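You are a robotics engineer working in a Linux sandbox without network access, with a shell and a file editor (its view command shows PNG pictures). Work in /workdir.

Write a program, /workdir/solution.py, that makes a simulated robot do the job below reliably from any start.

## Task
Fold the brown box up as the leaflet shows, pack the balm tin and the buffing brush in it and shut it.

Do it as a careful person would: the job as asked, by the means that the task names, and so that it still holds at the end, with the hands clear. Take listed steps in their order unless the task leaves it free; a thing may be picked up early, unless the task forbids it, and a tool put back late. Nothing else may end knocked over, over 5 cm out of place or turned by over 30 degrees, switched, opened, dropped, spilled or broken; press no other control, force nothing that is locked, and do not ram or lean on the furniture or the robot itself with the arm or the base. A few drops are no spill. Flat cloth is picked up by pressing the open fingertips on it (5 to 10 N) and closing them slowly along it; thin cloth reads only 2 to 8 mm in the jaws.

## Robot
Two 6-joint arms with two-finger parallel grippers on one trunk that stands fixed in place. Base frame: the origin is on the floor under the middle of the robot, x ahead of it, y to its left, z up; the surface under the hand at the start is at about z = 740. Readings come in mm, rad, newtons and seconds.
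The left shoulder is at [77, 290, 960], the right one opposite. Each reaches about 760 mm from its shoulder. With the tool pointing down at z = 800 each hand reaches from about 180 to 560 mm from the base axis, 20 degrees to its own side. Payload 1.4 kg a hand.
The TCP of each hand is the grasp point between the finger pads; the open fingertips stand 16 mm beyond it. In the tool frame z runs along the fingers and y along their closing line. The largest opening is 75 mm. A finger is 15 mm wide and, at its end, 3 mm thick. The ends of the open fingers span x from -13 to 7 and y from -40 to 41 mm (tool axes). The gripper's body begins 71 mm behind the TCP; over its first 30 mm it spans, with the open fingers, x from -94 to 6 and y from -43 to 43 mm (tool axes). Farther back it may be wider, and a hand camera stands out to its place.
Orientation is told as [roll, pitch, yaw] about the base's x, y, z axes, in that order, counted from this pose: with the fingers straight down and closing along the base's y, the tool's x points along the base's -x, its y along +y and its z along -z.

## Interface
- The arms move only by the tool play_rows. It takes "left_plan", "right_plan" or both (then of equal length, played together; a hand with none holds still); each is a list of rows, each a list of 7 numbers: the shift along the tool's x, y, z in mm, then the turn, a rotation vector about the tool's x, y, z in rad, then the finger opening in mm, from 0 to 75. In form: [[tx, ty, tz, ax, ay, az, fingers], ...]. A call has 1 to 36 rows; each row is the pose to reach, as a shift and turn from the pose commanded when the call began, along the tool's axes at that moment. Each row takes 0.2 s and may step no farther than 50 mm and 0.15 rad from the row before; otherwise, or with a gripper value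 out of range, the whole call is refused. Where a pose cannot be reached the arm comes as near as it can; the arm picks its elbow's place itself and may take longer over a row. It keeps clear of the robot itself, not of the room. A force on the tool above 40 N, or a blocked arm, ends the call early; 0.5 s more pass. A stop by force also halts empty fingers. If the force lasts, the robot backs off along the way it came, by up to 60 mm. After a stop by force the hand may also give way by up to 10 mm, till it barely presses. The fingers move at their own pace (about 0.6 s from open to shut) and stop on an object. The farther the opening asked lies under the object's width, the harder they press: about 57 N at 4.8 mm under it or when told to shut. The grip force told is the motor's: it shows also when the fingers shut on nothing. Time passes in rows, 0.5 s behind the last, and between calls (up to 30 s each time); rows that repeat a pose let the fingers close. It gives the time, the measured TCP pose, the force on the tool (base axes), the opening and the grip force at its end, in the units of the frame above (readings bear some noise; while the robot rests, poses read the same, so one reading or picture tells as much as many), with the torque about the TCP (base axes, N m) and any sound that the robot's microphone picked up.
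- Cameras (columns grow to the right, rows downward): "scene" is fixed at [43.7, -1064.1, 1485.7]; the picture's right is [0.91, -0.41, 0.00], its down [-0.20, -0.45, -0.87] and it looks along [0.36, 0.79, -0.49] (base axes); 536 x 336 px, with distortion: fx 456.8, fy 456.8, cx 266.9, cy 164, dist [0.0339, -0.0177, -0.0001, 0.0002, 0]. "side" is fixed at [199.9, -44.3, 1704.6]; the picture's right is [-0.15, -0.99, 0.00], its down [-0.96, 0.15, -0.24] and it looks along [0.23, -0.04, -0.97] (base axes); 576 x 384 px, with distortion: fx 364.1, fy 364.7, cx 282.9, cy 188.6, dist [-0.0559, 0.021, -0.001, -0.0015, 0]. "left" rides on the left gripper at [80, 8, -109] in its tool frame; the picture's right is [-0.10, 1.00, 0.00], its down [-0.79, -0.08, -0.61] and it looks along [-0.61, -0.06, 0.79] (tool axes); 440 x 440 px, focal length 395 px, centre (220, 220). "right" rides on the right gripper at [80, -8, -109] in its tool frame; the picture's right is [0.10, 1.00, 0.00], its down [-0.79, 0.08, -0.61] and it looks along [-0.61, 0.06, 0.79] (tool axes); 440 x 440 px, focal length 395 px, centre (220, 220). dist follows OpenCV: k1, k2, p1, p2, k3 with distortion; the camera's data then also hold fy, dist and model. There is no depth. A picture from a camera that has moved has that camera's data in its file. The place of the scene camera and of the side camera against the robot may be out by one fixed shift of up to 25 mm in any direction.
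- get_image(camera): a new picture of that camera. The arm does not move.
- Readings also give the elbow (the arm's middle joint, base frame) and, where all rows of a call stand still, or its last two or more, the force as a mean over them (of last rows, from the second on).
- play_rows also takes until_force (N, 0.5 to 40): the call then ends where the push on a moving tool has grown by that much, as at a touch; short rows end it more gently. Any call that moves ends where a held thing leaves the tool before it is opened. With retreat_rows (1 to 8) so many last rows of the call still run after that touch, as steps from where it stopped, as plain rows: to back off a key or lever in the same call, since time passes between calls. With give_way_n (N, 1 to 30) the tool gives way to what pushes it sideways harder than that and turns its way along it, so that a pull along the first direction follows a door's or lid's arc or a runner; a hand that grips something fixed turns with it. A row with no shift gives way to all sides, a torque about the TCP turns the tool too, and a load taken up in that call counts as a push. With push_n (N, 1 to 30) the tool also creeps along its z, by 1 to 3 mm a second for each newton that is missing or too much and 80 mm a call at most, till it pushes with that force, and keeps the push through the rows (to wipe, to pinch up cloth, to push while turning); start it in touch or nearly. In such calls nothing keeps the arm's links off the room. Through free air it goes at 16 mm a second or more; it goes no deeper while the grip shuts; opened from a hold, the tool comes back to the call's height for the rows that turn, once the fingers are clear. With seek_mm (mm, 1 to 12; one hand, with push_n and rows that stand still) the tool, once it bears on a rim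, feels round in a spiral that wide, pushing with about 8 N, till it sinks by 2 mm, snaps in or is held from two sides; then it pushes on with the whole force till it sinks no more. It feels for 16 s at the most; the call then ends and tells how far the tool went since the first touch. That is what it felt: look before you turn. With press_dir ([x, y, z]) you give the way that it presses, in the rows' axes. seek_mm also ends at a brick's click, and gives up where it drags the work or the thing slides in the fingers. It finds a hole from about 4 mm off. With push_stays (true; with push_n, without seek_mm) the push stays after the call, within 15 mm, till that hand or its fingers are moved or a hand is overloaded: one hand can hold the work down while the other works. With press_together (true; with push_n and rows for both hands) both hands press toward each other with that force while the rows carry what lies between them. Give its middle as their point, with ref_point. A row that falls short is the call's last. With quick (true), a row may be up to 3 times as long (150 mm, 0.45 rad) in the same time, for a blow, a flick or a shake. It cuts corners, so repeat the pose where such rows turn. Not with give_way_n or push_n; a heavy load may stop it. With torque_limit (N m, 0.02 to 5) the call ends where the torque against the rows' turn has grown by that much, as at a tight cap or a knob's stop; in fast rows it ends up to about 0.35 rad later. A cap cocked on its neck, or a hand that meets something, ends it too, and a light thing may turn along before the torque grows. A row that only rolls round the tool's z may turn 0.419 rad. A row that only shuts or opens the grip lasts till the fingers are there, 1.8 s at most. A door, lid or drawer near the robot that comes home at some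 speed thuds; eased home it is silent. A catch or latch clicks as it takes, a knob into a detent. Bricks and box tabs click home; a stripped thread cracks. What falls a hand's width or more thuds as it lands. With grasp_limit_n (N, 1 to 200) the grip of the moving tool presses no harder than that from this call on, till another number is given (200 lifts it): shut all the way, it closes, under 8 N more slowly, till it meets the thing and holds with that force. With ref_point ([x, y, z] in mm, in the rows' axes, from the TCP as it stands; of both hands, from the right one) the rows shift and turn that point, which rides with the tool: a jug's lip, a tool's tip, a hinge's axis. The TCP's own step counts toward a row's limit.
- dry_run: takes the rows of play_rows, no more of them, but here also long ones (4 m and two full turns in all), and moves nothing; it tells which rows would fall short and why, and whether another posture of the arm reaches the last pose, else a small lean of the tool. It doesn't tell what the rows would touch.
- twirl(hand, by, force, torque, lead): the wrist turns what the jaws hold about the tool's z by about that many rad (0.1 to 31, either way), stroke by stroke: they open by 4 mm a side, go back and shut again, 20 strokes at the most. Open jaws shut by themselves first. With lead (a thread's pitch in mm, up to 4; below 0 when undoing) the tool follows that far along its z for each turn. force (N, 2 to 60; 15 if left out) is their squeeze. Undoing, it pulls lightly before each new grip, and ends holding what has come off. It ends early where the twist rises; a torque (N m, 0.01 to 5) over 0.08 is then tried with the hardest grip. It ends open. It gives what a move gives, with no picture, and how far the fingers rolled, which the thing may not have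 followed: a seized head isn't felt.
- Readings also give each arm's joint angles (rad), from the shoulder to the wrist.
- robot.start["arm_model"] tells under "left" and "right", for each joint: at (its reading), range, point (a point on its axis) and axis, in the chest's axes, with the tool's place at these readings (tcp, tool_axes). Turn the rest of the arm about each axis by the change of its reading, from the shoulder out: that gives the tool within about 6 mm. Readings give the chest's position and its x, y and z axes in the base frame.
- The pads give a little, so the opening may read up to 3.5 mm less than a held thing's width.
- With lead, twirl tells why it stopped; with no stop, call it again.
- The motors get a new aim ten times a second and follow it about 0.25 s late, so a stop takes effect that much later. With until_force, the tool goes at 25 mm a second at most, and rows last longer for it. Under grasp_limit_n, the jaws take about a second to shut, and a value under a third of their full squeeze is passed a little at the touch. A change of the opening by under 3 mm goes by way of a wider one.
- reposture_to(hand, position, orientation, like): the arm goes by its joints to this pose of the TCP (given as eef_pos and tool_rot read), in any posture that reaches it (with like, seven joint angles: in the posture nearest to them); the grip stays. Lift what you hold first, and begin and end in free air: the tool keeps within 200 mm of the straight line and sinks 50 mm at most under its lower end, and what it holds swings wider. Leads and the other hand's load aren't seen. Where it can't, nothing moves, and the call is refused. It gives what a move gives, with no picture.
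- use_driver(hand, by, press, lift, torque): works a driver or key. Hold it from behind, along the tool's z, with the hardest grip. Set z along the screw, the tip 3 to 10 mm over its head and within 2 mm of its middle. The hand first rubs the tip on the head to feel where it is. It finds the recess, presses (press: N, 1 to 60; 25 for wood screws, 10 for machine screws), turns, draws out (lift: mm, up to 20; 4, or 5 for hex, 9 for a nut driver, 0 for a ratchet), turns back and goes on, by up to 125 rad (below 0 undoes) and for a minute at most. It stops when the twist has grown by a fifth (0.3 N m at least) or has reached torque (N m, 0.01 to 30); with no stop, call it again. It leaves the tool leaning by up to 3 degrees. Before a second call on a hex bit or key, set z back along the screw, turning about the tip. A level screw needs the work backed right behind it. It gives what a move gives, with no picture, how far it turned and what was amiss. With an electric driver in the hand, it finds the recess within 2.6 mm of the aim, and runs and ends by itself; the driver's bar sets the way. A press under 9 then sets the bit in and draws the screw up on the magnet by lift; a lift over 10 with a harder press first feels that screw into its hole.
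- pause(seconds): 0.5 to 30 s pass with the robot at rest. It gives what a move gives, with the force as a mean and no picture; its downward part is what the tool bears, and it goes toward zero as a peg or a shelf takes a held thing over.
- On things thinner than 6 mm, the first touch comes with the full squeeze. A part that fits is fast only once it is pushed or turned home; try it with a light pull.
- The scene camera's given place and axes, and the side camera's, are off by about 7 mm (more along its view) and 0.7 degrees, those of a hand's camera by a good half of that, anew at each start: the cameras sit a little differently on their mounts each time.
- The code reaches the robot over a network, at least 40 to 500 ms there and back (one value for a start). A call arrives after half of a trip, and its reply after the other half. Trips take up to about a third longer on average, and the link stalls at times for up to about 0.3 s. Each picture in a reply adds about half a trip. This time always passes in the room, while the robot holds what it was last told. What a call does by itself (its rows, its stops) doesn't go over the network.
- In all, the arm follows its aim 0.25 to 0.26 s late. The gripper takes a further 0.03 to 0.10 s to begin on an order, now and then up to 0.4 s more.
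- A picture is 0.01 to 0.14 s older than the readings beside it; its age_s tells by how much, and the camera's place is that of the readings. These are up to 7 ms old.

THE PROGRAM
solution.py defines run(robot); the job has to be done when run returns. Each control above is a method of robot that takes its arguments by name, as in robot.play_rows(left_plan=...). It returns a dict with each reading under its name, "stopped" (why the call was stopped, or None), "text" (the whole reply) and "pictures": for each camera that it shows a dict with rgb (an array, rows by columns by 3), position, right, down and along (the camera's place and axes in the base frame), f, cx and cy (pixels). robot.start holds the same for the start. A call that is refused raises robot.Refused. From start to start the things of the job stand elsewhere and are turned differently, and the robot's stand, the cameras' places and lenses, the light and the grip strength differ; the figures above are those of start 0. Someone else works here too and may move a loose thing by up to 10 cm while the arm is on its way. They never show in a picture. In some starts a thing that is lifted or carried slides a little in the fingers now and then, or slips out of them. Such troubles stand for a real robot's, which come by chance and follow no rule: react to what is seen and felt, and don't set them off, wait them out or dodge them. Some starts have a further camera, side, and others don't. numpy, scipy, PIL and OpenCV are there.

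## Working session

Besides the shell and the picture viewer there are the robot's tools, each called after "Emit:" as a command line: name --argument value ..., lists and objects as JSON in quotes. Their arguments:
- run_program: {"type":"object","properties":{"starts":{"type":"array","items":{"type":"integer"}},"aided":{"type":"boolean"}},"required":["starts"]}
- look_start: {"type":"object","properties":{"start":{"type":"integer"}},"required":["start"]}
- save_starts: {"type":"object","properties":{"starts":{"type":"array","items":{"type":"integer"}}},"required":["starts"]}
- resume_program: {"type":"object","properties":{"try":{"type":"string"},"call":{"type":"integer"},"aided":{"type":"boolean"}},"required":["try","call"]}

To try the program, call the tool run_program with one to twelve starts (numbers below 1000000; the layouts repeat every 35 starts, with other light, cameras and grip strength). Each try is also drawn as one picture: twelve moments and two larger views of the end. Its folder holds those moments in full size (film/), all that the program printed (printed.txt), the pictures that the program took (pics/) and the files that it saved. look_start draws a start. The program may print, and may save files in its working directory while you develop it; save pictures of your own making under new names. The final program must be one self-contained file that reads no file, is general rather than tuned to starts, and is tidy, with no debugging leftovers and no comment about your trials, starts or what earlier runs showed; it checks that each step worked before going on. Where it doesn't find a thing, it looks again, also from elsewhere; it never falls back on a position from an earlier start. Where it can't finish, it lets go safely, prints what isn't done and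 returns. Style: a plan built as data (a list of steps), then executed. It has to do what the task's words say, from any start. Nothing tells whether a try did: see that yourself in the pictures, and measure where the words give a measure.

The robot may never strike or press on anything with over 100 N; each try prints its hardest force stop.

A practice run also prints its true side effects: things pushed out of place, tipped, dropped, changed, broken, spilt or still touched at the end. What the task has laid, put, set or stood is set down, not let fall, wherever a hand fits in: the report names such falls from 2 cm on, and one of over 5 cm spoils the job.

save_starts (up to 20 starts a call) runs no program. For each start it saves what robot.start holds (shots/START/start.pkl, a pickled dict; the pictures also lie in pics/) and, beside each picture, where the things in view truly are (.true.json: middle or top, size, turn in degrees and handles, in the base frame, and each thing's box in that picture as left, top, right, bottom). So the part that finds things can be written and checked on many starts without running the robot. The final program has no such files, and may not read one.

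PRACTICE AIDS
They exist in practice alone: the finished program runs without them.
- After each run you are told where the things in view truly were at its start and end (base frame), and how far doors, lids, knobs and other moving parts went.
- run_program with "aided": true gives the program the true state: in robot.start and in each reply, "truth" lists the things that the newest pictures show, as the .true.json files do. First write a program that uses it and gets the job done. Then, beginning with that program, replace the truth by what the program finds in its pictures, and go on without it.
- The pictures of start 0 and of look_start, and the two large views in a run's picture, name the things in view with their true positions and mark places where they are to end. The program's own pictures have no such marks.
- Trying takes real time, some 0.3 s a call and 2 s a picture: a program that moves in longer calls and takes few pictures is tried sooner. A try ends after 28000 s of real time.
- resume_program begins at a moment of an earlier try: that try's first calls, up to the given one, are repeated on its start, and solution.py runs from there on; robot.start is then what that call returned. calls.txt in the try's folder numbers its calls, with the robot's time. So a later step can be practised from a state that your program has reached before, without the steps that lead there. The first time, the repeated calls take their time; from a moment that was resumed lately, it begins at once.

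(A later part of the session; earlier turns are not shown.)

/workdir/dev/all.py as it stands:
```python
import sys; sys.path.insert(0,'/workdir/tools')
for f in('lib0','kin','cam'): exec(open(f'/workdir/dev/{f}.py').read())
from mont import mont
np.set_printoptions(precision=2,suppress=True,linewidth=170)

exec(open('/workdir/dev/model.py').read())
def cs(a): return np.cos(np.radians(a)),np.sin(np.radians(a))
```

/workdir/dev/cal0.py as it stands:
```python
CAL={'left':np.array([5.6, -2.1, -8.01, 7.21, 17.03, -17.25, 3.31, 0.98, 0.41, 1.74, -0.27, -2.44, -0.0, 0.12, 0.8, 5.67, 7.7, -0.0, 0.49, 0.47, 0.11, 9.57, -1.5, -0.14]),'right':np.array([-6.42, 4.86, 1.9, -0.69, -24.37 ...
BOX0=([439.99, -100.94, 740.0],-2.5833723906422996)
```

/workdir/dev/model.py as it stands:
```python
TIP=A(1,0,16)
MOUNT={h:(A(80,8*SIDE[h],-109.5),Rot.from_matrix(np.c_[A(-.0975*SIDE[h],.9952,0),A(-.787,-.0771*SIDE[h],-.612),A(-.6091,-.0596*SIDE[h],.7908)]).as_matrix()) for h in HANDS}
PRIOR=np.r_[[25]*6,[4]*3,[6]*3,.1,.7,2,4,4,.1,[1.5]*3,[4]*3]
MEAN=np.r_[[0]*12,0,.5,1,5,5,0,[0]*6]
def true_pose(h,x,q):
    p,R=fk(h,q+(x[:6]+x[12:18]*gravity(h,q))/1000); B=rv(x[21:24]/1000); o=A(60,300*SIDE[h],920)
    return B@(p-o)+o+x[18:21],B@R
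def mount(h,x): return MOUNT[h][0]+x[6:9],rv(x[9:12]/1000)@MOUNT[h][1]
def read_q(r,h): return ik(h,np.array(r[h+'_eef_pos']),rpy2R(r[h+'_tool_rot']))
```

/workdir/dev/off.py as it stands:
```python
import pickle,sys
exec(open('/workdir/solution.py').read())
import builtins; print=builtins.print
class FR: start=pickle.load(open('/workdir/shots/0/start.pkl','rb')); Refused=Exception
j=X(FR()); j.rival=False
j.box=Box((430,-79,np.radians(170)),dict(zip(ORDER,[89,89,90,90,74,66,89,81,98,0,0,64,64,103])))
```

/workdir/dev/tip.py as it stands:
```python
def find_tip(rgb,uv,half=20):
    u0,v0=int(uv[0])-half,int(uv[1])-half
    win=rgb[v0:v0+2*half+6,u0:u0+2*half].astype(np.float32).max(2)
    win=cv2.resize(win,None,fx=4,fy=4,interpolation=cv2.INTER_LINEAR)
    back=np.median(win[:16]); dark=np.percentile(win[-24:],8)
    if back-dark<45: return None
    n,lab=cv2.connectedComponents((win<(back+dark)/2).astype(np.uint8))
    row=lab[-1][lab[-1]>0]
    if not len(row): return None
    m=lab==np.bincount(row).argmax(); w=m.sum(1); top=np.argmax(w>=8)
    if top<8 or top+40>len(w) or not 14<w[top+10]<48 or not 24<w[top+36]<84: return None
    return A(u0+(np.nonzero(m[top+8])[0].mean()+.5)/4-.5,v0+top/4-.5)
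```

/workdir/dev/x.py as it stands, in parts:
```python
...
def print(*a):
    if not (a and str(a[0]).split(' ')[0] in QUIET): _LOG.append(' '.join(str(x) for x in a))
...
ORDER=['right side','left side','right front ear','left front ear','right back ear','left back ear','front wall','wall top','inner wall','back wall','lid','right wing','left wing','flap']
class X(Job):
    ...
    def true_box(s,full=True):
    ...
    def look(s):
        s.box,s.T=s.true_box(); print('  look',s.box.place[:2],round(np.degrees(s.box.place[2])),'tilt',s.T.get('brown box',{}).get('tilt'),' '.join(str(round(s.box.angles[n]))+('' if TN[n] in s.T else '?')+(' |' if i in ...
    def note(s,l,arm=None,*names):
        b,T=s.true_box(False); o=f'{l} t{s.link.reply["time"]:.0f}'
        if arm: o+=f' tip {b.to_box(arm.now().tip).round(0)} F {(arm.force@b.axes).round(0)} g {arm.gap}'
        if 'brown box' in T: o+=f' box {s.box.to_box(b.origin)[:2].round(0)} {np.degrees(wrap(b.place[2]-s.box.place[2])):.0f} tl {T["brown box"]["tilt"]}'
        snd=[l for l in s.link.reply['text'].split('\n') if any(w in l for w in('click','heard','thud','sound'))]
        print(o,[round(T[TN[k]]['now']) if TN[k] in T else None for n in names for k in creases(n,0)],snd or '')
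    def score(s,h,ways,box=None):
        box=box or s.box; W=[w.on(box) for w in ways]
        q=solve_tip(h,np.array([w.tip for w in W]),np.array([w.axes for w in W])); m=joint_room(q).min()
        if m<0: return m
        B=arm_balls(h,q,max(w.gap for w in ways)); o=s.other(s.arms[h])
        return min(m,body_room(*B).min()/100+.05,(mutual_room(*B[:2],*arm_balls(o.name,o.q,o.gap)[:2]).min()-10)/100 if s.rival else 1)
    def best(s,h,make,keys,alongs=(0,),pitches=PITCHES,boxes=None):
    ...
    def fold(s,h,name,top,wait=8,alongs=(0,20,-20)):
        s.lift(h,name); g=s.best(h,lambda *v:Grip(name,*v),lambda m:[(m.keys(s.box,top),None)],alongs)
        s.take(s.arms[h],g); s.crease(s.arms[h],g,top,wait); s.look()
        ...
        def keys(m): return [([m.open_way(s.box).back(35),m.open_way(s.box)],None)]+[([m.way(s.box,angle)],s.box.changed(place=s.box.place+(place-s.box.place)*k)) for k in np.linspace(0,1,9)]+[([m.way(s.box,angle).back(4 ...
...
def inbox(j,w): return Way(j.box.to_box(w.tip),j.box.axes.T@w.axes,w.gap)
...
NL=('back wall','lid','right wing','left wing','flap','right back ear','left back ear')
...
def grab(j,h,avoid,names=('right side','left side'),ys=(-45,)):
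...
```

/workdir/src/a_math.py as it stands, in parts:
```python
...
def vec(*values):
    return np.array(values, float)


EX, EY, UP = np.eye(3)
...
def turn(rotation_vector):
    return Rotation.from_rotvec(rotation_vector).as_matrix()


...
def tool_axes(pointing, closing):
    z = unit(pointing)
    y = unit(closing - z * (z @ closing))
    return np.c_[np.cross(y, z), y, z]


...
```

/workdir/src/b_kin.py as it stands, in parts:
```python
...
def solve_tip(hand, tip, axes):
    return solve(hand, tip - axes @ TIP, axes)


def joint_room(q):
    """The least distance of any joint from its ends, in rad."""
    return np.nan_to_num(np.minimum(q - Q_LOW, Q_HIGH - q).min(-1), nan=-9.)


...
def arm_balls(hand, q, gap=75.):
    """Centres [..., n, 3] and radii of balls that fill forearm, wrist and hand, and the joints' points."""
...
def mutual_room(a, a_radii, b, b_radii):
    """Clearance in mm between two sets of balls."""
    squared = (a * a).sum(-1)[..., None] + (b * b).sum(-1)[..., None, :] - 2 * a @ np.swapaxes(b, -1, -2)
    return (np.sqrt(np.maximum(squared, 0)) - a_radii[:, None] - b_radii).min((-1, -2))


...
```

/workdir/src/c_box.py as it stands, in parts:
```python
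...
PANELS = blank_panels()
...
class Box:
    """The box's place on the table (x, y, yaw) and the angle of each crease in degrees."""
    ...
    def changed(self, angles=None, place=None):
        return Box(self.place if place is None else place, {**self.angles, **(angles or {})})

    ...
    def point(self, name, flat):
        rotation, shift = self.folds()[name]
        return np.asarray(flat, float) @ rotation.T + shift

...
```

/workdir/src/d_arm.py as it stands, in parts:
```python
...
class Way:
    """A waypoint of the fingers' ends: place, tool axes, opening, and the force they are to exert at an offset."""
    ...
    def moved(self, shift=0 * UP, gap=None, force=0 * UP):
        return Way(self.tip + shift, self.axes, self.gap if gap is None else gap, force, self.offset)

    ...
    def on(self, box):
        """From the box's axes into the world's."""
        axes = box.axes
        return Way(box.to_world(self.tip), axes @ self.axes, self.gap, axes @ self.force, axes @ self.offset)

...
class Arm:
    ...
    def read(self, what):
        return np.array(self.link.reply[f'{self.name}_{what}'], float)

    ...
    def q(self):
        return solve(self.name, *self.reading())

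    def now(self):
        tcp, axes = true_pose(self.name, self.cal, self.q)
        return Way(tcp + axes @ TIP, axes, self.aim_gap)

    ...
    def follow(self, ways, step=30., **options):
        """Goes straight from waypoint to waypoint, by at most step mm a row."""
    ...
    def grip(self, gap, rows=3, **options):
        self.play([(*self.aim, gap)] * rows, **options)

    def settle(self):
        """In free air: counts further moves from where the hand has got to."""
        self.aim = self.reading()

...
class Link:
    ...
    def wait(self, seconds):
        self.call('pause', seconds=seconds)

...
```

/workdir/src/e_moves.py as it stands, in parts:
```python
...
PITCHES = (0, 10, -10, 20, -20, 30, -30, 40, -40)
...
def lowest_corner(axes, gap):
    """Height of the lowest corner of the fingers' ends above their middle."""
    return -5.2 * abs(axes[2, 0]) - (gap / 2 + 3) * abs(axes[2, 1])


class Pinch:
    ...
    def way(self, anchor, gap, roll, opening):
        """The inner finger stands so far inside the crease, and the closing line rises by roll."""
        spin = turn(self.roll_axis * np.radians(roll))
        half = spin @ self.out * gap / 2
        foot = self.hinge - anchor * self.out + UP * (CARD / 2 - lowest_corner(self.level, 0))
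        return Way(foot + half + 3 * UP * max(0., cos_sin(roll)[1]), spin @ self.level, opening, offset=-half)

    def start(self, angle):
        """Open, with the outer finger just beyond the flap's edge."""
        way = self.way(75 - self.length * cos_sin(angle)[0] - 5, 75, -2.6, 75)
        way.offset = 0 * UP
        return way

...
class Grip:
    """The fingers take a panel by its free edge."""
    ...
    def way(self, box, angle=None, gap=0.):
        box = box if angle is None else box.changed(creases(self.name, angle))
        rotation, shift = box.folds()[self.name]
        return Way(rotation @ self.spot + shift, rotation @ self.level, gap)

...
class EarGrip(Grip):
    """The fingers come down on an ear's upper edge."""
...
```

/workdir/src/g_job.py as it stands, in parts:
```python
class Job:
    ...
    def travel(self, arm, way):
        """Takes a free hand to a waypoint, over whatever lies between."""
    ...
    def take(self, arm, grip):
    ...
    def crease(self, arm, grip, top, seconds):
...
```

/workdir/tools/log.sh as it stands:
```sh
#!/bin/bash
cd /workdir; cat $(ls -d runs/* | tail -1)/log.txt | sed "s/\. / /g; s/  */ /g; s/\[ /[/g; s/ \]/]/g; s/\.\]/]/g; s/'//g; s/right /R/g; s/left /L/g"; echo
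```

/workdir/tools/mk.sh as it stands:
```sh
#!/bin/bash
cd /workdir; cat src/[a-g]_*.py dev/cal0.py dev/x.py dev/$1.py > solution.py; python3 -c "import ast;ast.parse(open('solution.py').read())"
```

```bash
cd /workdir; tools/log.sh; tail -1 $(ls -d runs/* | tail -1)/calls.txt
```

```text
best R[0.1 0 1 0]
grab (0.10400000000000001, np.float64(55.745254984863294), -40, 1, Rside)
grabbed t1276 tip [94 -43 28] F [3 -1 20] g 2.1 box [-2 -1] 0 tl 0 [] 
b t1283 tip [-0 241 57] F [1 0 -1] g 1.8 box [-2 -1] 0 tl 0 [5, 6, 64, 64, 90, 74, 66] 
b t1285 tip [-1 228 88] F [-0 1 -2] g 1.8 box [-3 -2] 0 tl 0 [10, 13, 64, 64, 83, 74, 67] 
b t1287 tip [2 193 127] F [5 5 -1] g 1.8 box [-3 -2] 1 tl 0 [11, 34, 64, 64, 74, 74, 67] 
 look [432 -79] 170 tilt 0 89 88 | 0? 0? 74 68 | 89 81 98 | 0 14 | 64 64 98
w0 [261 15] t1305 tip [0 261 15] F [-1 1 2] g 0.0 box [0 0] 0 tl 0 [0, 14, 64, 64, 98, 74, 68] 
w1 [232 8] t1307 tip [2 233 4] F [-4 1 -3] g 0.0 box [0 0] 0 tl 0 [0, 14, 64, 64, 98, 74, 68] 
w2 [214 78] t1309 tip [1 218 72] F [-1 2 -3] g 0.0 box [-1 -0] 0 tl 0 [9, 26, 64, 64, 98, 74, 68] 
w3 [175 123] t1311 tip [1 179 115] F [-1 1 -4] g 0.0 box [-1 -0] 0 tl 1 [11, 48, 64, 64, 98, 74, 68] 
w4 [121 149] t1313 tip [6 125 144] F [-0 1 -2] g 0.0 box [-1 -0] 0 tl 1 [11, 75, 64, 64, 98, 74, 68] 
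w5 [62 153] t1315 tip [9 63 152] F [0 1 -1] g 0.0 box [-1 -0] 0 tl 1 [0, 33, 64, 64, 98, 74, 68] 
w6 [22 142] t1317 tip [10 22 144] F [4 2 0] g 0.0 box [-1 -0] 0 tl 1 [0, 33, 64, 64, 98, 74, 68] 
w7 [-2 124] t1318 tip [10 -2 125] F [4 2 1] g 0.0 box [-1 -0] 0 tl 1 [0, 33, 64, 64, 98, 74, 68] 
w8 [-12 109] t1319 tip [7 -11 111] F [-0 1 1] g 0.0 box [-1 -0] 0 tl 1 [0, 33, 64, 64, 98, 74, 68] 
L off t1323 tip [2 4 111] F [-1 1 1] g 0.0 box [4 -16] -5 tl 0 [-1, 30, 64, 64, 98, 74, 68] 
w9 [-19 92] t1324 tip [2 -3 96] F [-0 1 2] g 0.0 box [4 -16] -5 tl 0 [-1, 30, 64, 64, 98, 74, 68] 
w10 [-22 80] t1325 tip [2 -6 85] F [-1 0 2] g 0.0 box [4 -16] -5 tl 0 [-1, 30, 64, 64, 98, 74, 68] 
w11 [-25 70] t1326 tip [3 -9 74] F [0 1 2] g 0.0 box [4 -16] -5 tl 0 [-1, 30, 64, 64, 98, 74, 68] 
w12 [-27 61] t1327 tip [3 -11 65] F [-0 1 2] g 0.0 box [4 -16] -5 tl 0 [-1, 30, 64, 64, 98, 74, 68] 
w13 [-28 49] t1328 tip [3 -12 53] F [0 0 2] g 0.0 box [4 -16] -5 tl 0 [-1, 30, 64, 64, 98, 74, 68] 
down t1331 tip [0 0 32] F [-0 1 2] g 0.0 box [4 -16] -5 tl 0 [-1, 30, 64, 64, 98, 74, 68] 
off t1343 tip [-3 -11 86] F [-1 -1 -2] g 0.0 box [4 -16] -5 tl 0 [-1, 30, 64, 64, 98, 74, 68] 
 look [431 -63] 165 tilt 0 90 89 | 0? 0? 74 68 | 89 82 97 | -1 30 | 64 64 98
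564 1356.5 s pause
```

```bash
cd /workdir; sed -n '528,545p' runs/054_start0/calls.txt | tr '\n' ';'; cat >> dev/x.py <<'EOF'
def lid_ways(box,p,f,a,e=45):
    axes=turn(-EX*np.radians(90-e))@turn(EY*np.radians(p))@tool_axes(-UP,f*EY); W=[]
    b0,l0=box.angles['back wall'],box.angles['lid']
    for k,(back,lid,d,push) in enumerate(((b0,l0,150,0),(b0,l0,118,0),(12,22,116,1),(28,30,110,1),(45,36,95,1),(55,40,70,2),(60,40,45,3),(76,38,42,4),(91,36,44,5),(91,48,52,5),(91,60,62,4),(91,70,72,3),(91,77,80,3),(91,84,86,3),(91,90,90,3))):
        touch=box.changed({'back wall':back,'lid':lid}).point('lid',(a,114.6+d,0)); th=np.radians(back+lid); n=vec(0,np.sin(th),-np.cos(th))
        tip=touch+3*n
        if k<2: tip[2]=max(tip[2]-14,3.5-lowest_corner(axes,0))
        W.append(Way(tip,axes,0,-push*n-(2*EY if k>8 else 0)))
    return W
EOF
cat > dev/e45.py <<'EOF'
def main(j,L,R):
    j.box=Box((432,-79,np.radians(170)),dict(zip(ORDER,[89,88,90,90,74,68,89,81,98,0,14,64,64,98]))); j.box=j.true_box(False)[0]; L.aim_gap=0
    W=lid_ways(j.box,0,-1,45,48)
    j.travel(R,W[0].moved(40*UP).on(j.box)); j.follow(R,[W[0].moved(6*UP)],step=10); R.settle()
    for k,w in enumerate(W):
        if k==11:
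            L.grip(24); w0=inbox(j,L.now()); j.follow(L,[w0.moved(vec(0,-4,25)),w0.moved(vec(0,-45,60))]); j.note('L off',R,*NL)
        j.follow(R,[w],step=8); j.note(f'w{k} {w.tip[1:].round()}',R,*NL,'right side')
    j.follow(R,[W[-1],W[-1].moved(force=-15*UP)],step=5); j.note('down',R,*NL); j.link.wait(8)
    j.follow(R,[W[-1].moved(40*UP)],step=4); j.note('off',R,*NL); j.link.wait(10); j.look()
EOF
tools/mk.sh e45
```

```text
528 1291.7 s pause;529 1294.4 s play_rows;530 1295.9 s play_rows;531 1297.2 s play_rows;532 1297.3 s get_image;533 1297.6 s get_image;534 1297.9 s get_image;535 1298.2 s get_image;536 1299.5 s pause;537 1302.9 s play_rows;538 1304.4 s play_rows;539 1305.3 s play_rows;540 1306.8 s play_rows;541 1309.1 s play_rows;542 1311.0 s play_rows;543 1313.1 s play_rows;544 1315.0 s play_rows;545 1316.7 s play_rows;
```

Emit:
resume_program --try "054_start0" --call 536 --aided true

```text
start 0: the program ran to its end; ended at 1358 s after 28 calls; force stops 0; side effects: kit box lid is still touched; picture: runs/055_start0/film.png
truly, at the start (base frame, mm): brown box middle [440.0, -101.0, 741.0], turned -148.0 degrees; balm tin middle [366.0, 123.0, 752.0], turned 37.0 degrees; brown box inside top [441.0, -103.0, 743.0], turned -148.0 degrees; buffing brush middle [637.0, 54.0, 754.0], turned 19.0 degrees; brown box right side middle [344.0, -161.0, 741.0], turned to 0.0 degrees (shut 90.0, open 0.0); brown box right front ear middle [294.0, -81.0, 741.0], turned to -0.0 degrees (shut 90.0, open 0.0); brown box inner wall middle [364.0, 19.0, 741.0], turned to 0.0 degrees (shut 90.0, open 0.0); brown box wall top middle [377.0, -1.0, 741.0], turned to -0.0 degrees (shut 90.0, open 0.0); brown box right back ear middle [394.0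, -240.0, 741.0], turned to 0.0 degrees (shut 90.0, open 0.0); brown box front wall middle [391.0, -22.0, 741.0], turned to -0.0 degrees (shut 90.0, open 0.0); brown box left front ear middle [485.0, 39.0, 741.0], turned to -0.0 degrees (shut 90.0, open 0.0); brown box back wall middle [490.0, -180.0, 741.0], turned to -0.0 degrees (shut 90.0, open 0.0); brown box right lid wing middle [450.0, -312.0, 741.0], turned to 0.0 degrees (shut 90.0, open 0.0); brown box lid middle [536.0, -255.0, 741.0], turned to 0.0 degrees (shut 90.0, open 0.0); brown box left side middle [536.0, -41.0, 741.0], turned to 0.0 degrees (shut 90.0, open 0.0); brown box left back ear middle [585.0, -120.0, 741.0], turned to 0.0 degrees (shut 90.0, open 0.0)
truly, at the end (base frame, mm): brown box middle [471.0, 34.0, 741.0], turned 159.0 degrees; balm tin middle [366.0, 123.0, 752.0], turned 37.0 degrees; brown box inside top [471.0, 33.0, 743.0], turned 159.0 degrees; buffing brush middle [637.0, 54.0, 754.0], turned 19.0 degrees; brown box lid middle [433.0, -67.0, 814.0], turned to 86.5 degrees (shut 90.0, open 0.0); brown box lid flap middle [441.0, -46.0, 877.0], turned to 97.9 degrees (shut 90.0, open 0.0); brown box right side middle [385.0, 67.0, 763.0], turned to 88.8 degrees (shut 90.0, open 0.0); brown box right lid wing middle [339.0, -27.0, 817.0], turned to 15.8 degrees (shut 90.0, open 0.0); brown box right back ear middle [381.0, -11.0, 763.0], turned to 75.0 degrees (shut 90.0, open 0.0); brown box back wall middle [439.0, -53.0, 745.0], turned to 8.6 degrees (shut 90.0, open 0.0); brown box left lid wing middle [531.0, -99.0, 817.0], turned to 15.7 degrees (shut 90.0, open 0.0); brown box wall top middle [495.0, 99.0, 785.0], turned to 80.8 degrees (shut 90.0, open 0.0); brown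 box inner wall middle [494.0, 95.0, 764.0], turned to 98.1 degrees (shut 90.0, open 0.0); brown box left side middle [558.0, 2.0, 763.0], turned to 88.6 degrees (shut 90.0, open 0.0); box leaflet middle [814.0, -134.0, 873.0], turned -92.0 degrees
truly, parts that move: brown box right side turns from 90 (shut) to 0 (open) degrees: 0 at the start, 0 to 89 on the way, 88.8 at the end; brown box right front ear turns from 90 (shut) to 0 (open) degrees: -0 at the start, -0 to -0 on the way, -0 at the end; brown box inner wall turns from 90 (shut) to 0 (open) degrees: 0 at the start, 0 to 98.1 on the way, 98.1 at the end; brown box wall top turns from 90 (shut) to 0 (open) degrees: -0 at the start, -0 to 80.8 on the way, 80.8 at the end; brown box right back ear turns from 90 (shut) to 0 (open) degrees: 0 at the start, 0 to 90.9 on the way, 75 at the end; brown box front wall turns from 90 (shut) to 0 (open) degrees: -0 at the start, -0 to 89.4 on the way, 89.4 at the end; brown box left front ear turns from 90 (shut) to 0 (open) degrees: -0 at the start, -0 to -0 on the way, -0 at the end; brown box back wall turns from 90 (shut) to 0 (open) degrees: -0 at the start, -0.6 to 24.2 on the way, 8.6 at the end
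```

```bash
cd /workdir; tools/log.sh; tail -1 $(ls -d runs/* | tail -1)/calls.txt
```

```text
w0 [261 19] t1306 tip [44 261 19] F [0 -1 3] g 0.0 box [0 0] 0 tl 0 [0, 14, 64, 64, 98, 74, 68, 89] 
w1 [230 11] t1308 tip [46 233 8] F [-2 2 -3] g 0.0 box [0 0] 0 tl 0 [0, 14, 64, 64, 98, 74, 68, 89] 
w2 [212 72] t1310 tip [44 217 66] F [-2 3 -3] g 0.0 box [-1 -0] 0 tl 0 [8, 26, 64, 64, 98, 74, 68, 89] 
w3 [172 113] t1312 tip [45 176 107] F [-5 1 -2] g 0.0 box [-1 -0] 0 tl 0 [11, 47, 64, 64, 98, 74, 68, 89] 
w4 [121 125] t1315 tip [47 127 120] F [-4 3 -2] g 0.0 box [-1 -0] 0 tl 0 [11, 73, 64, 64, 98, 74, 68, 89] 
w5 [95 107] t1316 tip [49 97 108] F [-1 2 2] g 0.0 box [-1 -0] 0 tl 0 [8, 92, 64, 64, 98, 74, 68, 89] 
w6 [90 84] t1318 tip [48 89 88] F [1 2 3] g 0.0 box [-1 -0] 0 tl 0 [5, 103, 64, 64, 98, 74, 68, 89] 
w7 [69 84] t1319 tip [49 67 84] F [3 3 2] g 0.0 box [-1 -0] 0 tl 0 [10, 113, 64, 64, 98, 74, 68, 89] 
w8 [48 82] t1320 tip [50 52 80] F [0 5 3] g 0.0 box [-1 -0] 0 tl 0 [11, 121, 52, 51, 98, 74, 68, 89] 
w9 [34 82] t1322 tip [50 43 76] F [1 8 3] g 0.0 box [-1 -1] 0 tl 0 [16, 122, 35, 35, 98, 76, 76, 89] 
w10 [19 79] t1322 tip [51 31 72] F [1 12 6] g 0.0 box [-2 -1] 1 tl 0 [24, 122, 9, 9, 98, 86, 86, 89] 
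L off t1325 tip [47 57 77] F [2 2 2] g 0.0 box [2 -38] 1 tl 0 [11, 120, 31, 31, 98, 75, 82] 
w11 [4 72] t1326 tip [47 54 74] F [3 2 2] g 0.0 box [1 -48] -1 tl 0 [12, 122, 31, 31, 98, 75, 82, 89] 
w12 [-7 66] t1328 tip [47 50 69] F [2 4 7] g 0.0 box [1 -55] -2 tl 0 [13, 125, 30, 30, 98, 78, 82, 89] 
w13 [-15 57] t1329 tip [46 50 66] F [0 5 10] g 0.0 box [-1 -65] -3 tl 0 [13, 127, 22, 21, 98, 82, 83, 89] 
w14 [-19 48] t1330 tip [48 48 63] F [2 6 14] g 0.0 box [-2 -74] -3 tl 0 [13, 128, 11, 11, 98, 86, 87, 89] 
down t1332 tip [48 48 60] F [2 4 24] g 0.0 box [-2 -74] -3 tl 0 [13, 130, -2, -2, 98, 91, 91] 
off t1345 tip [42 111 83] F [0 -0 -3] g 0.0 box [-19 -118] -10 tl 0 [9, 87, 16, 16, 98, 75, 82] 
 look [471 34] 159 tilt 0 89 89 | 90? 90? 75 82 | 89 81 98 | 9 86 | 16 16 98
564 1357.7 s pause
```

```bash
cd /workdir; cat > dev/e46.py <<'EOF'
def main(j,L,R):
    j.box=Box((432,-79,np.radians(170)),dict(zip(ORDER,[89,88,90,90,74,68,89,81,98,0,14,64,64,98]))); j.box=j.true_box(False)[0]; L.aim_gap=0
    for name,top in(('right back ear',160),('left back ear',160)):
        g=j.best('right',lambda *v:EarGrip(name,*v),lambda m:[(m.keys(j.box,top),None)],(0,),(0,10,-10))
        j.take(R,g); j.crease(R,g,top,8); j.look()
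    for name in('right wing','left wing'):
        try: j.fold('right',name,148,8,(0,15,-15))
        except Trouble as e: print(e)
EOF
tools/mk.sh e46
```

```text
(no output)
```

Emit:
resume_program --try "054_start0" --call 536 --aided true

```text
start 0: the program ran to its end; ended at 1300 s after 0 calls; force stops 0; side effects: kit box right side is still touched; picture: runs/056_start0/film.png
truly, at the start (base frame, mm): brown box middle [440.0, -101.0, 741.0], turned -148.0 degrees; balm tin middle [366.0, 123.0, 752.0], turned 37.0 degrees; brown box inside top [441.0, -103.0, 743.0], turned -148.0 degrees; buffing brush middle [637.0, 54.0, 754.0], turned 19.0 degrees; brown box right side middle [344.0, -161.0, 741.0], turned to 0.0 degrees (shut 90.0, open 0.0); brown box right front ear middle [294.0, -81.0, 741.0], turned to -0.0 degrees (shut 90.0, open 0.0); brown box inner wall middle [364.0, 19.0, 741.0], turned to 0.0 degrees (shut 90.0, open 0.0); brown box wall top middle [377.0, -1.0, 741.0], turned to -0.0 degrees (shut 90.0, open 0.0); brown box right back ear middle [394.0, -240.0, 741.0], turned to 0.0 degrees (shut 90.0, open 0.0); brown box front wall middle [391.0, -22.0, 741.0], turned to -0.0 degrees (shut 90.0, open 0.0); brown box left front ear middle [485.0, 39.0, 741.0], turned to -0.0 degrees (shut 90.0, open 0.0); brown box back wall middle [490.0, -180.0, 741.0], turned to -0.0 degrees (shut 90.0, open 0.0); brown box right lid wing middle [450.0, -312.0, 741.0], turned to 0.0 degrees (shut 90.0, open 0.0); brown box lid middle [536.0, -255.0, 741.0], turned to 0.0 degrees (shut 90.0, open 0.0); brown box left side middle [536.0, -41.0, 741.0], turned to 0.0 degrees (shut 90.0, open 0.0); brown box left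 back ear middle [585.0, -120.0, 741.0], turned to 0.0 degrees (shut 90.0, open 0.0)
truly, at the end (base frame, mm): brown box middle [432.0, -79.0, 742.0], turned 170.0 degrees; balm tin middle [366.0, 123.0, 752.0], turned 37.0 degrees; brown box inside top [432.0, -81.0, 743.0], turned 170.0 degrees; buffing brush middle [637.0, 54.0, 754.0], turned 19.0 degrees; brown box right side middle [342.0, -63.0, 763.0], turned to 88.9 degrees (shut 90.0, open 0.0); brown box lid flap middle [391.0, -312.0, 790.0], turned to 97.9 degrees (shut 90.0, open 0.0); brown box wall top middle [444.0, -11.0, 785.0], turned to 80.8 degrees (shut 90.0, open 0.0); brown box inner wall middle [443.0, -15.0, 765.0], turned to 98.1 degrees (shut 90.0, open 0.0); brown box front wall middle [445.0, -8.0, 763.0], turned to 89.4 degrees (shut 90.0, open 0.0); brown box lid middle [401.0, -255.0, 758.0], turned to 14.3 degrees (shut 90.0, open 0.0); brown box left lid wing middle [494.0, -271.0, 773.0], turned to 63.8 degrees (shut 90.0, open 0.0); brown box right back ear middle [352.0, -141.0, 764.0], turned to 73.6 degrees (shut 90.0, open 0.0); brown box right lid wing middle [309.0, -238.0, 772.0], turned to 64.5 degrees (shut 90.0, open 0.0); brown box back wall middle [416.0, -171.0, 742.0], turned to -0.4 degrees (shut 90.0, open 0.0); brown box left back ear middle [487.0, -167.0, 764.0], turned to 67.8 degrees (shut 90.0, open 0.0); brown box left side middle [523.0, -95.0, 764.0], turned to 88.5 degrees (shut 90.0, open 0.0)
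truly, parts that move: brown box right side turns from 90 (shut) to 0 (open) degrees: 0 at the start, 0 to 88.9 on the way, 88.9 at the end; brown box right front ear turns from 90 (shut) to 0 (open) degrees: -0 at the start, -0 to -0 on the way, -0 at the end; brown box inner wall turns from 90 (shut) to 0 (open) degrees: 0 at the start, 0 to 98.1 on the way, 98.1 at the end; brown box wall top turns from 90 (shut) to 0 (open) degrees: -0 at the start, -0 to 80.8 on the way, 80.8 at the end; brown box right back ear turns from 90 (shut) to 0 (open) degrees: 0 at the start, 0 to 73.6 on the way, 73.6 at the end; brown box front wall turns from 90 (shut) to 0 (open) degrees: -0 at the start, -0 to 89.4 on the way, 89.4 at the end; brown box left front ear turns from 90 (shut) to 0 (open) degrees: -0 at the start, -0 to -0 on the way, -0 at the end; brown box back wall turns from 90 (shut) to 0 (open) degrees: -0 at the start, -0.4 to -0 on the way, -0.4 at the end
ERR
```

```bash
cd /workdir; tools/log.sh; tail -1 $(ls -d runs/* | tail -1)/calls.txt
```

```text
best R[-0.33 -10 1 0]
Trouble(infeasible) [(run, 789), (main, 895), (best, 770)] []
536 1299.5 s pause
```

```bash
cd /workdir; cat >> dev/x.py <<'EOF'
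def ungrab(j,L):
    L.grip(24); L.settle(); w0=inbox(j,L.now()); j.follow(L,[w0.moved(vec(0,3,12)),w0.moved(vec(0,0,30)),w0.moved(vec(0,-45,70))],step=10); L.settle()
EOF
cat > dev/e46.py <<'EOF'
def main(j,L,R):
    j.box=Box((432,-79,np.radians(170)),dict(zip(ORDER,[89,88,90,90,74,68,89,81,98,0,14,64,64,98]))); j.box=j.true_box(False)[0]; L.aim_gap=0
    for name,top in(('left back ear',160),('right back ear',160)):
      try:
        if name[0]=='r':
            for n in('right wing','left wing'):
                try: j.fold('right',n,148,8,(0,15,-15))
                except Trouble as e: print(e)
            ungrab(j,L); j.look(); j.rival=False
            g=j.best('right',lambda *v:EarGrip(name,*v),lambda m:[(m.keys(j.box,top),None)],(0,),(0,10,-10))
            grab(j,'left',g.keys(j.box,top),('left side',),(-40,))
        g=j.best('right',lambda *v:EarGrip(name,*v),lambda m:[(m.keys(j.box,top),None)],(0,),(0,10,-10))
        j.take(R,g); j.crease(R,g,top,8); j.look()
      except Trouble as e: print(e)
EOF
tools/mk.sh e46; cat > /tmp/t.py <<'EOF'
exec(open('/workdir/dev/off.py').read())
j.box=Box((432,-79,np.radians(170)),dict(zip(ORDER,[89,88,90,90,74,68,89,81,98,0,14,64,64,98])))
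for name in ('left back ear','right back ear'):
  for f in (1,-1):
    g=EarGrip(name,0,f,0); K=g.keys(j.box,160); W=[w.on(j.box) for w in K]; q=solve_tip('right',np.array([w.tip for w in W]),np.array([w.axes for w in W]))
    print(name,f,j.score('right',K),q[:,5])
    for n in('right side','left side'):
      for ff in (1,-1):
        v=Grip(n,40*PANELS[n].outward[0]*-1,ff,-45*PANELS[n].along[1]).way(j.box).on(j.box); qq=solve_tip('left',v.tip,v.axes)
        if joint_room(qq)>0: print('   ',n,ff,mutual_room(*arm_balls('right',q,26)[:2],*arm_balls('left',qq,0)[:2]).min())
for n in ('right wing','left wing'):
    print(n,max((j.score('right',Grip(n,p,f,0).keys(j.box,148)),p,f) for p in PITCHES for f in (1,-1)))
EOF
python3 /tmp/t.py
```

```text
left back ear 1 0.3063240001063834 [0.08 0.08 0.6  1.12 1.65 0.54]
    right side 1 39.9240569126258
    right side -1 86.11041624778525
    left side 1 11.433819658317269
left back ear -1 -0.9883486762518854 [-3.05 -3.05 -2.42 -1.84 -1.31 -2.5 ]
    right side 1 43.24221849849644
    right side -1 81.7507698241114
    left side 1 -10.369072181247752
right back ear 1 0.7219353980044152 [ 0.85  0.85  0.43  0.02 -0.39  0.54]
    right side 1 -31.41096083534213
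    right side -1 16.215408999659743
    left side 1 26.524772826190542
right back ear -1 -1.0589583533928946 [-2.07 -2.07 -2.59 -3.12  2.64 -2.45]
    right side 1 -31.044357171911827
    right side -1 9.26909021450603
    left side 1 76.82076485201446
right wing (np.float64(0.13338739587204795), 40, 1)
left wing (np.float64(-0.06266493212504876), -40, -1)
```

```bash
cd /workdir; mkdir -p old; cp -r src old/src1; cp dev/x.py old/x1.py; python3 - <<'EOF'
import json,glob,pickle
d=json.load(open(sorted(glob.glob('shots/0/pics/*side.true.json'))[0]))
T=d if isinstance(d,list) else d.get('things',d)
for t in T:
    if not t['name'].startswith('brown box ') or 'inside' in t['name']: print({k:v for k,v in t.items() if k not in('box',)})
s=pickle.load(open('shots/0/start.pkl','rb')); print({k:(type(v).__name__) for k,v in s['pictures']['side'].items()})
EOF
cat dev/cam.py; wc -l dev/fit0.py dev/tip.py dev/model.py dev/all.py
```

```text
{'name': 'brown box', 'centre': [440.0, -101.0, 741.0], 'size': [183.0, 143.0, 3.0], 'yaw': -148.0, 'tilt': 0, 'foot_top_z': [740.0, 743.0]}
{'name': 'balm tin', 'centre': [366.0, 123.0, 752.0], 'size': [53.0, 53.0, 25.0], 'yaw': 37.0, 'tilt': 0, 'foot_top_z': [740.0, 765.0]}
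{'name': 'brown box inside', 'top': [441.0, -103.0, 743.0], 'size': [156.0, 106.0], 'yaw': -148.0}
{'name': 'buffing brush', 'centre': [637.0, 54.0, 754.0], 'size': [104.0, 36.0, 29.0], 'yaw': 19.0, 'tilt': 0, 'foot_top_z': [740.0, 769.0]}
{'position': 'ndarray', 'right': 'ndarray', 'down': 'ndarray', 'along': 'ndarray', 'f': 'float', 'cx': 'float', 'cy': 'float', 'fy': 'float', 'dist': 'ndarray', 'model': 'str', 'age_s': 'float', 'rgb': 'ndarray'}
class Cam:
    def __init__(s,pic):
        s.rgb=pic['rgb']; s.p=np.array(pic['position'],float)
        s.R=Rot.from_matrix(np.c_[pic['right'],pic['down'],pic['along']]).as_matrix()
        s.f=A(pic['f'],pic.get('fy',pic['f'])); s.c=A(pic['cx'],pic['cy']); s.dist=np.array(pic.get('dist',np.zeros(5)),float)
    def moved(s,p,R):
        c=copy.copy(s); c.p,c.R=p,R; return c
    def distort(s,n):
        k1,k2,p1,p2,k3=s.dist; x,y=n[...,0],n[...,1]; r=np.minimum(x*x+y*y,2.); k=1+r*(k1+r*(k2+r*k3))
        return np.stack([x*k+2*p1*x*y+p2*(r+2*x*x),y*k+p1*(r+2*y*y)+2*p2*x*y],-1)
    def project(s,P):
        X=(np.asarray(P,float)-s.p)@s.R
        return s.distort(X[...,:2]/np.maximum(X[...,2:],1.))*s.f+s.c
    def rays(s,uv):
        d=(np.asarray(uv,float)-s.c)/s.f; n=d.copy()
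        for _ in range(6): n=n+d-s.distort(n)
        return np.concatenate([n,np.ones_like(n[...,:1])],-1)@s.R.T
    def on_plane(s,uv,z):
        r=s.rays(uv); return s.p+r*((z-s.p[2])/r[...,2:])
    def sample(s,P,img=None):
        uv=s.project(P).astype(np.float32)
        return cv2.remap(s.rgb if img is None else img,uv[...,0],uv[...,1],cv2.INTER_LINEAR)
  47 dev/fit0.py
  12 dev/tip.py
   9 dev/model.py
   7 dev/all.py
  75 total
```

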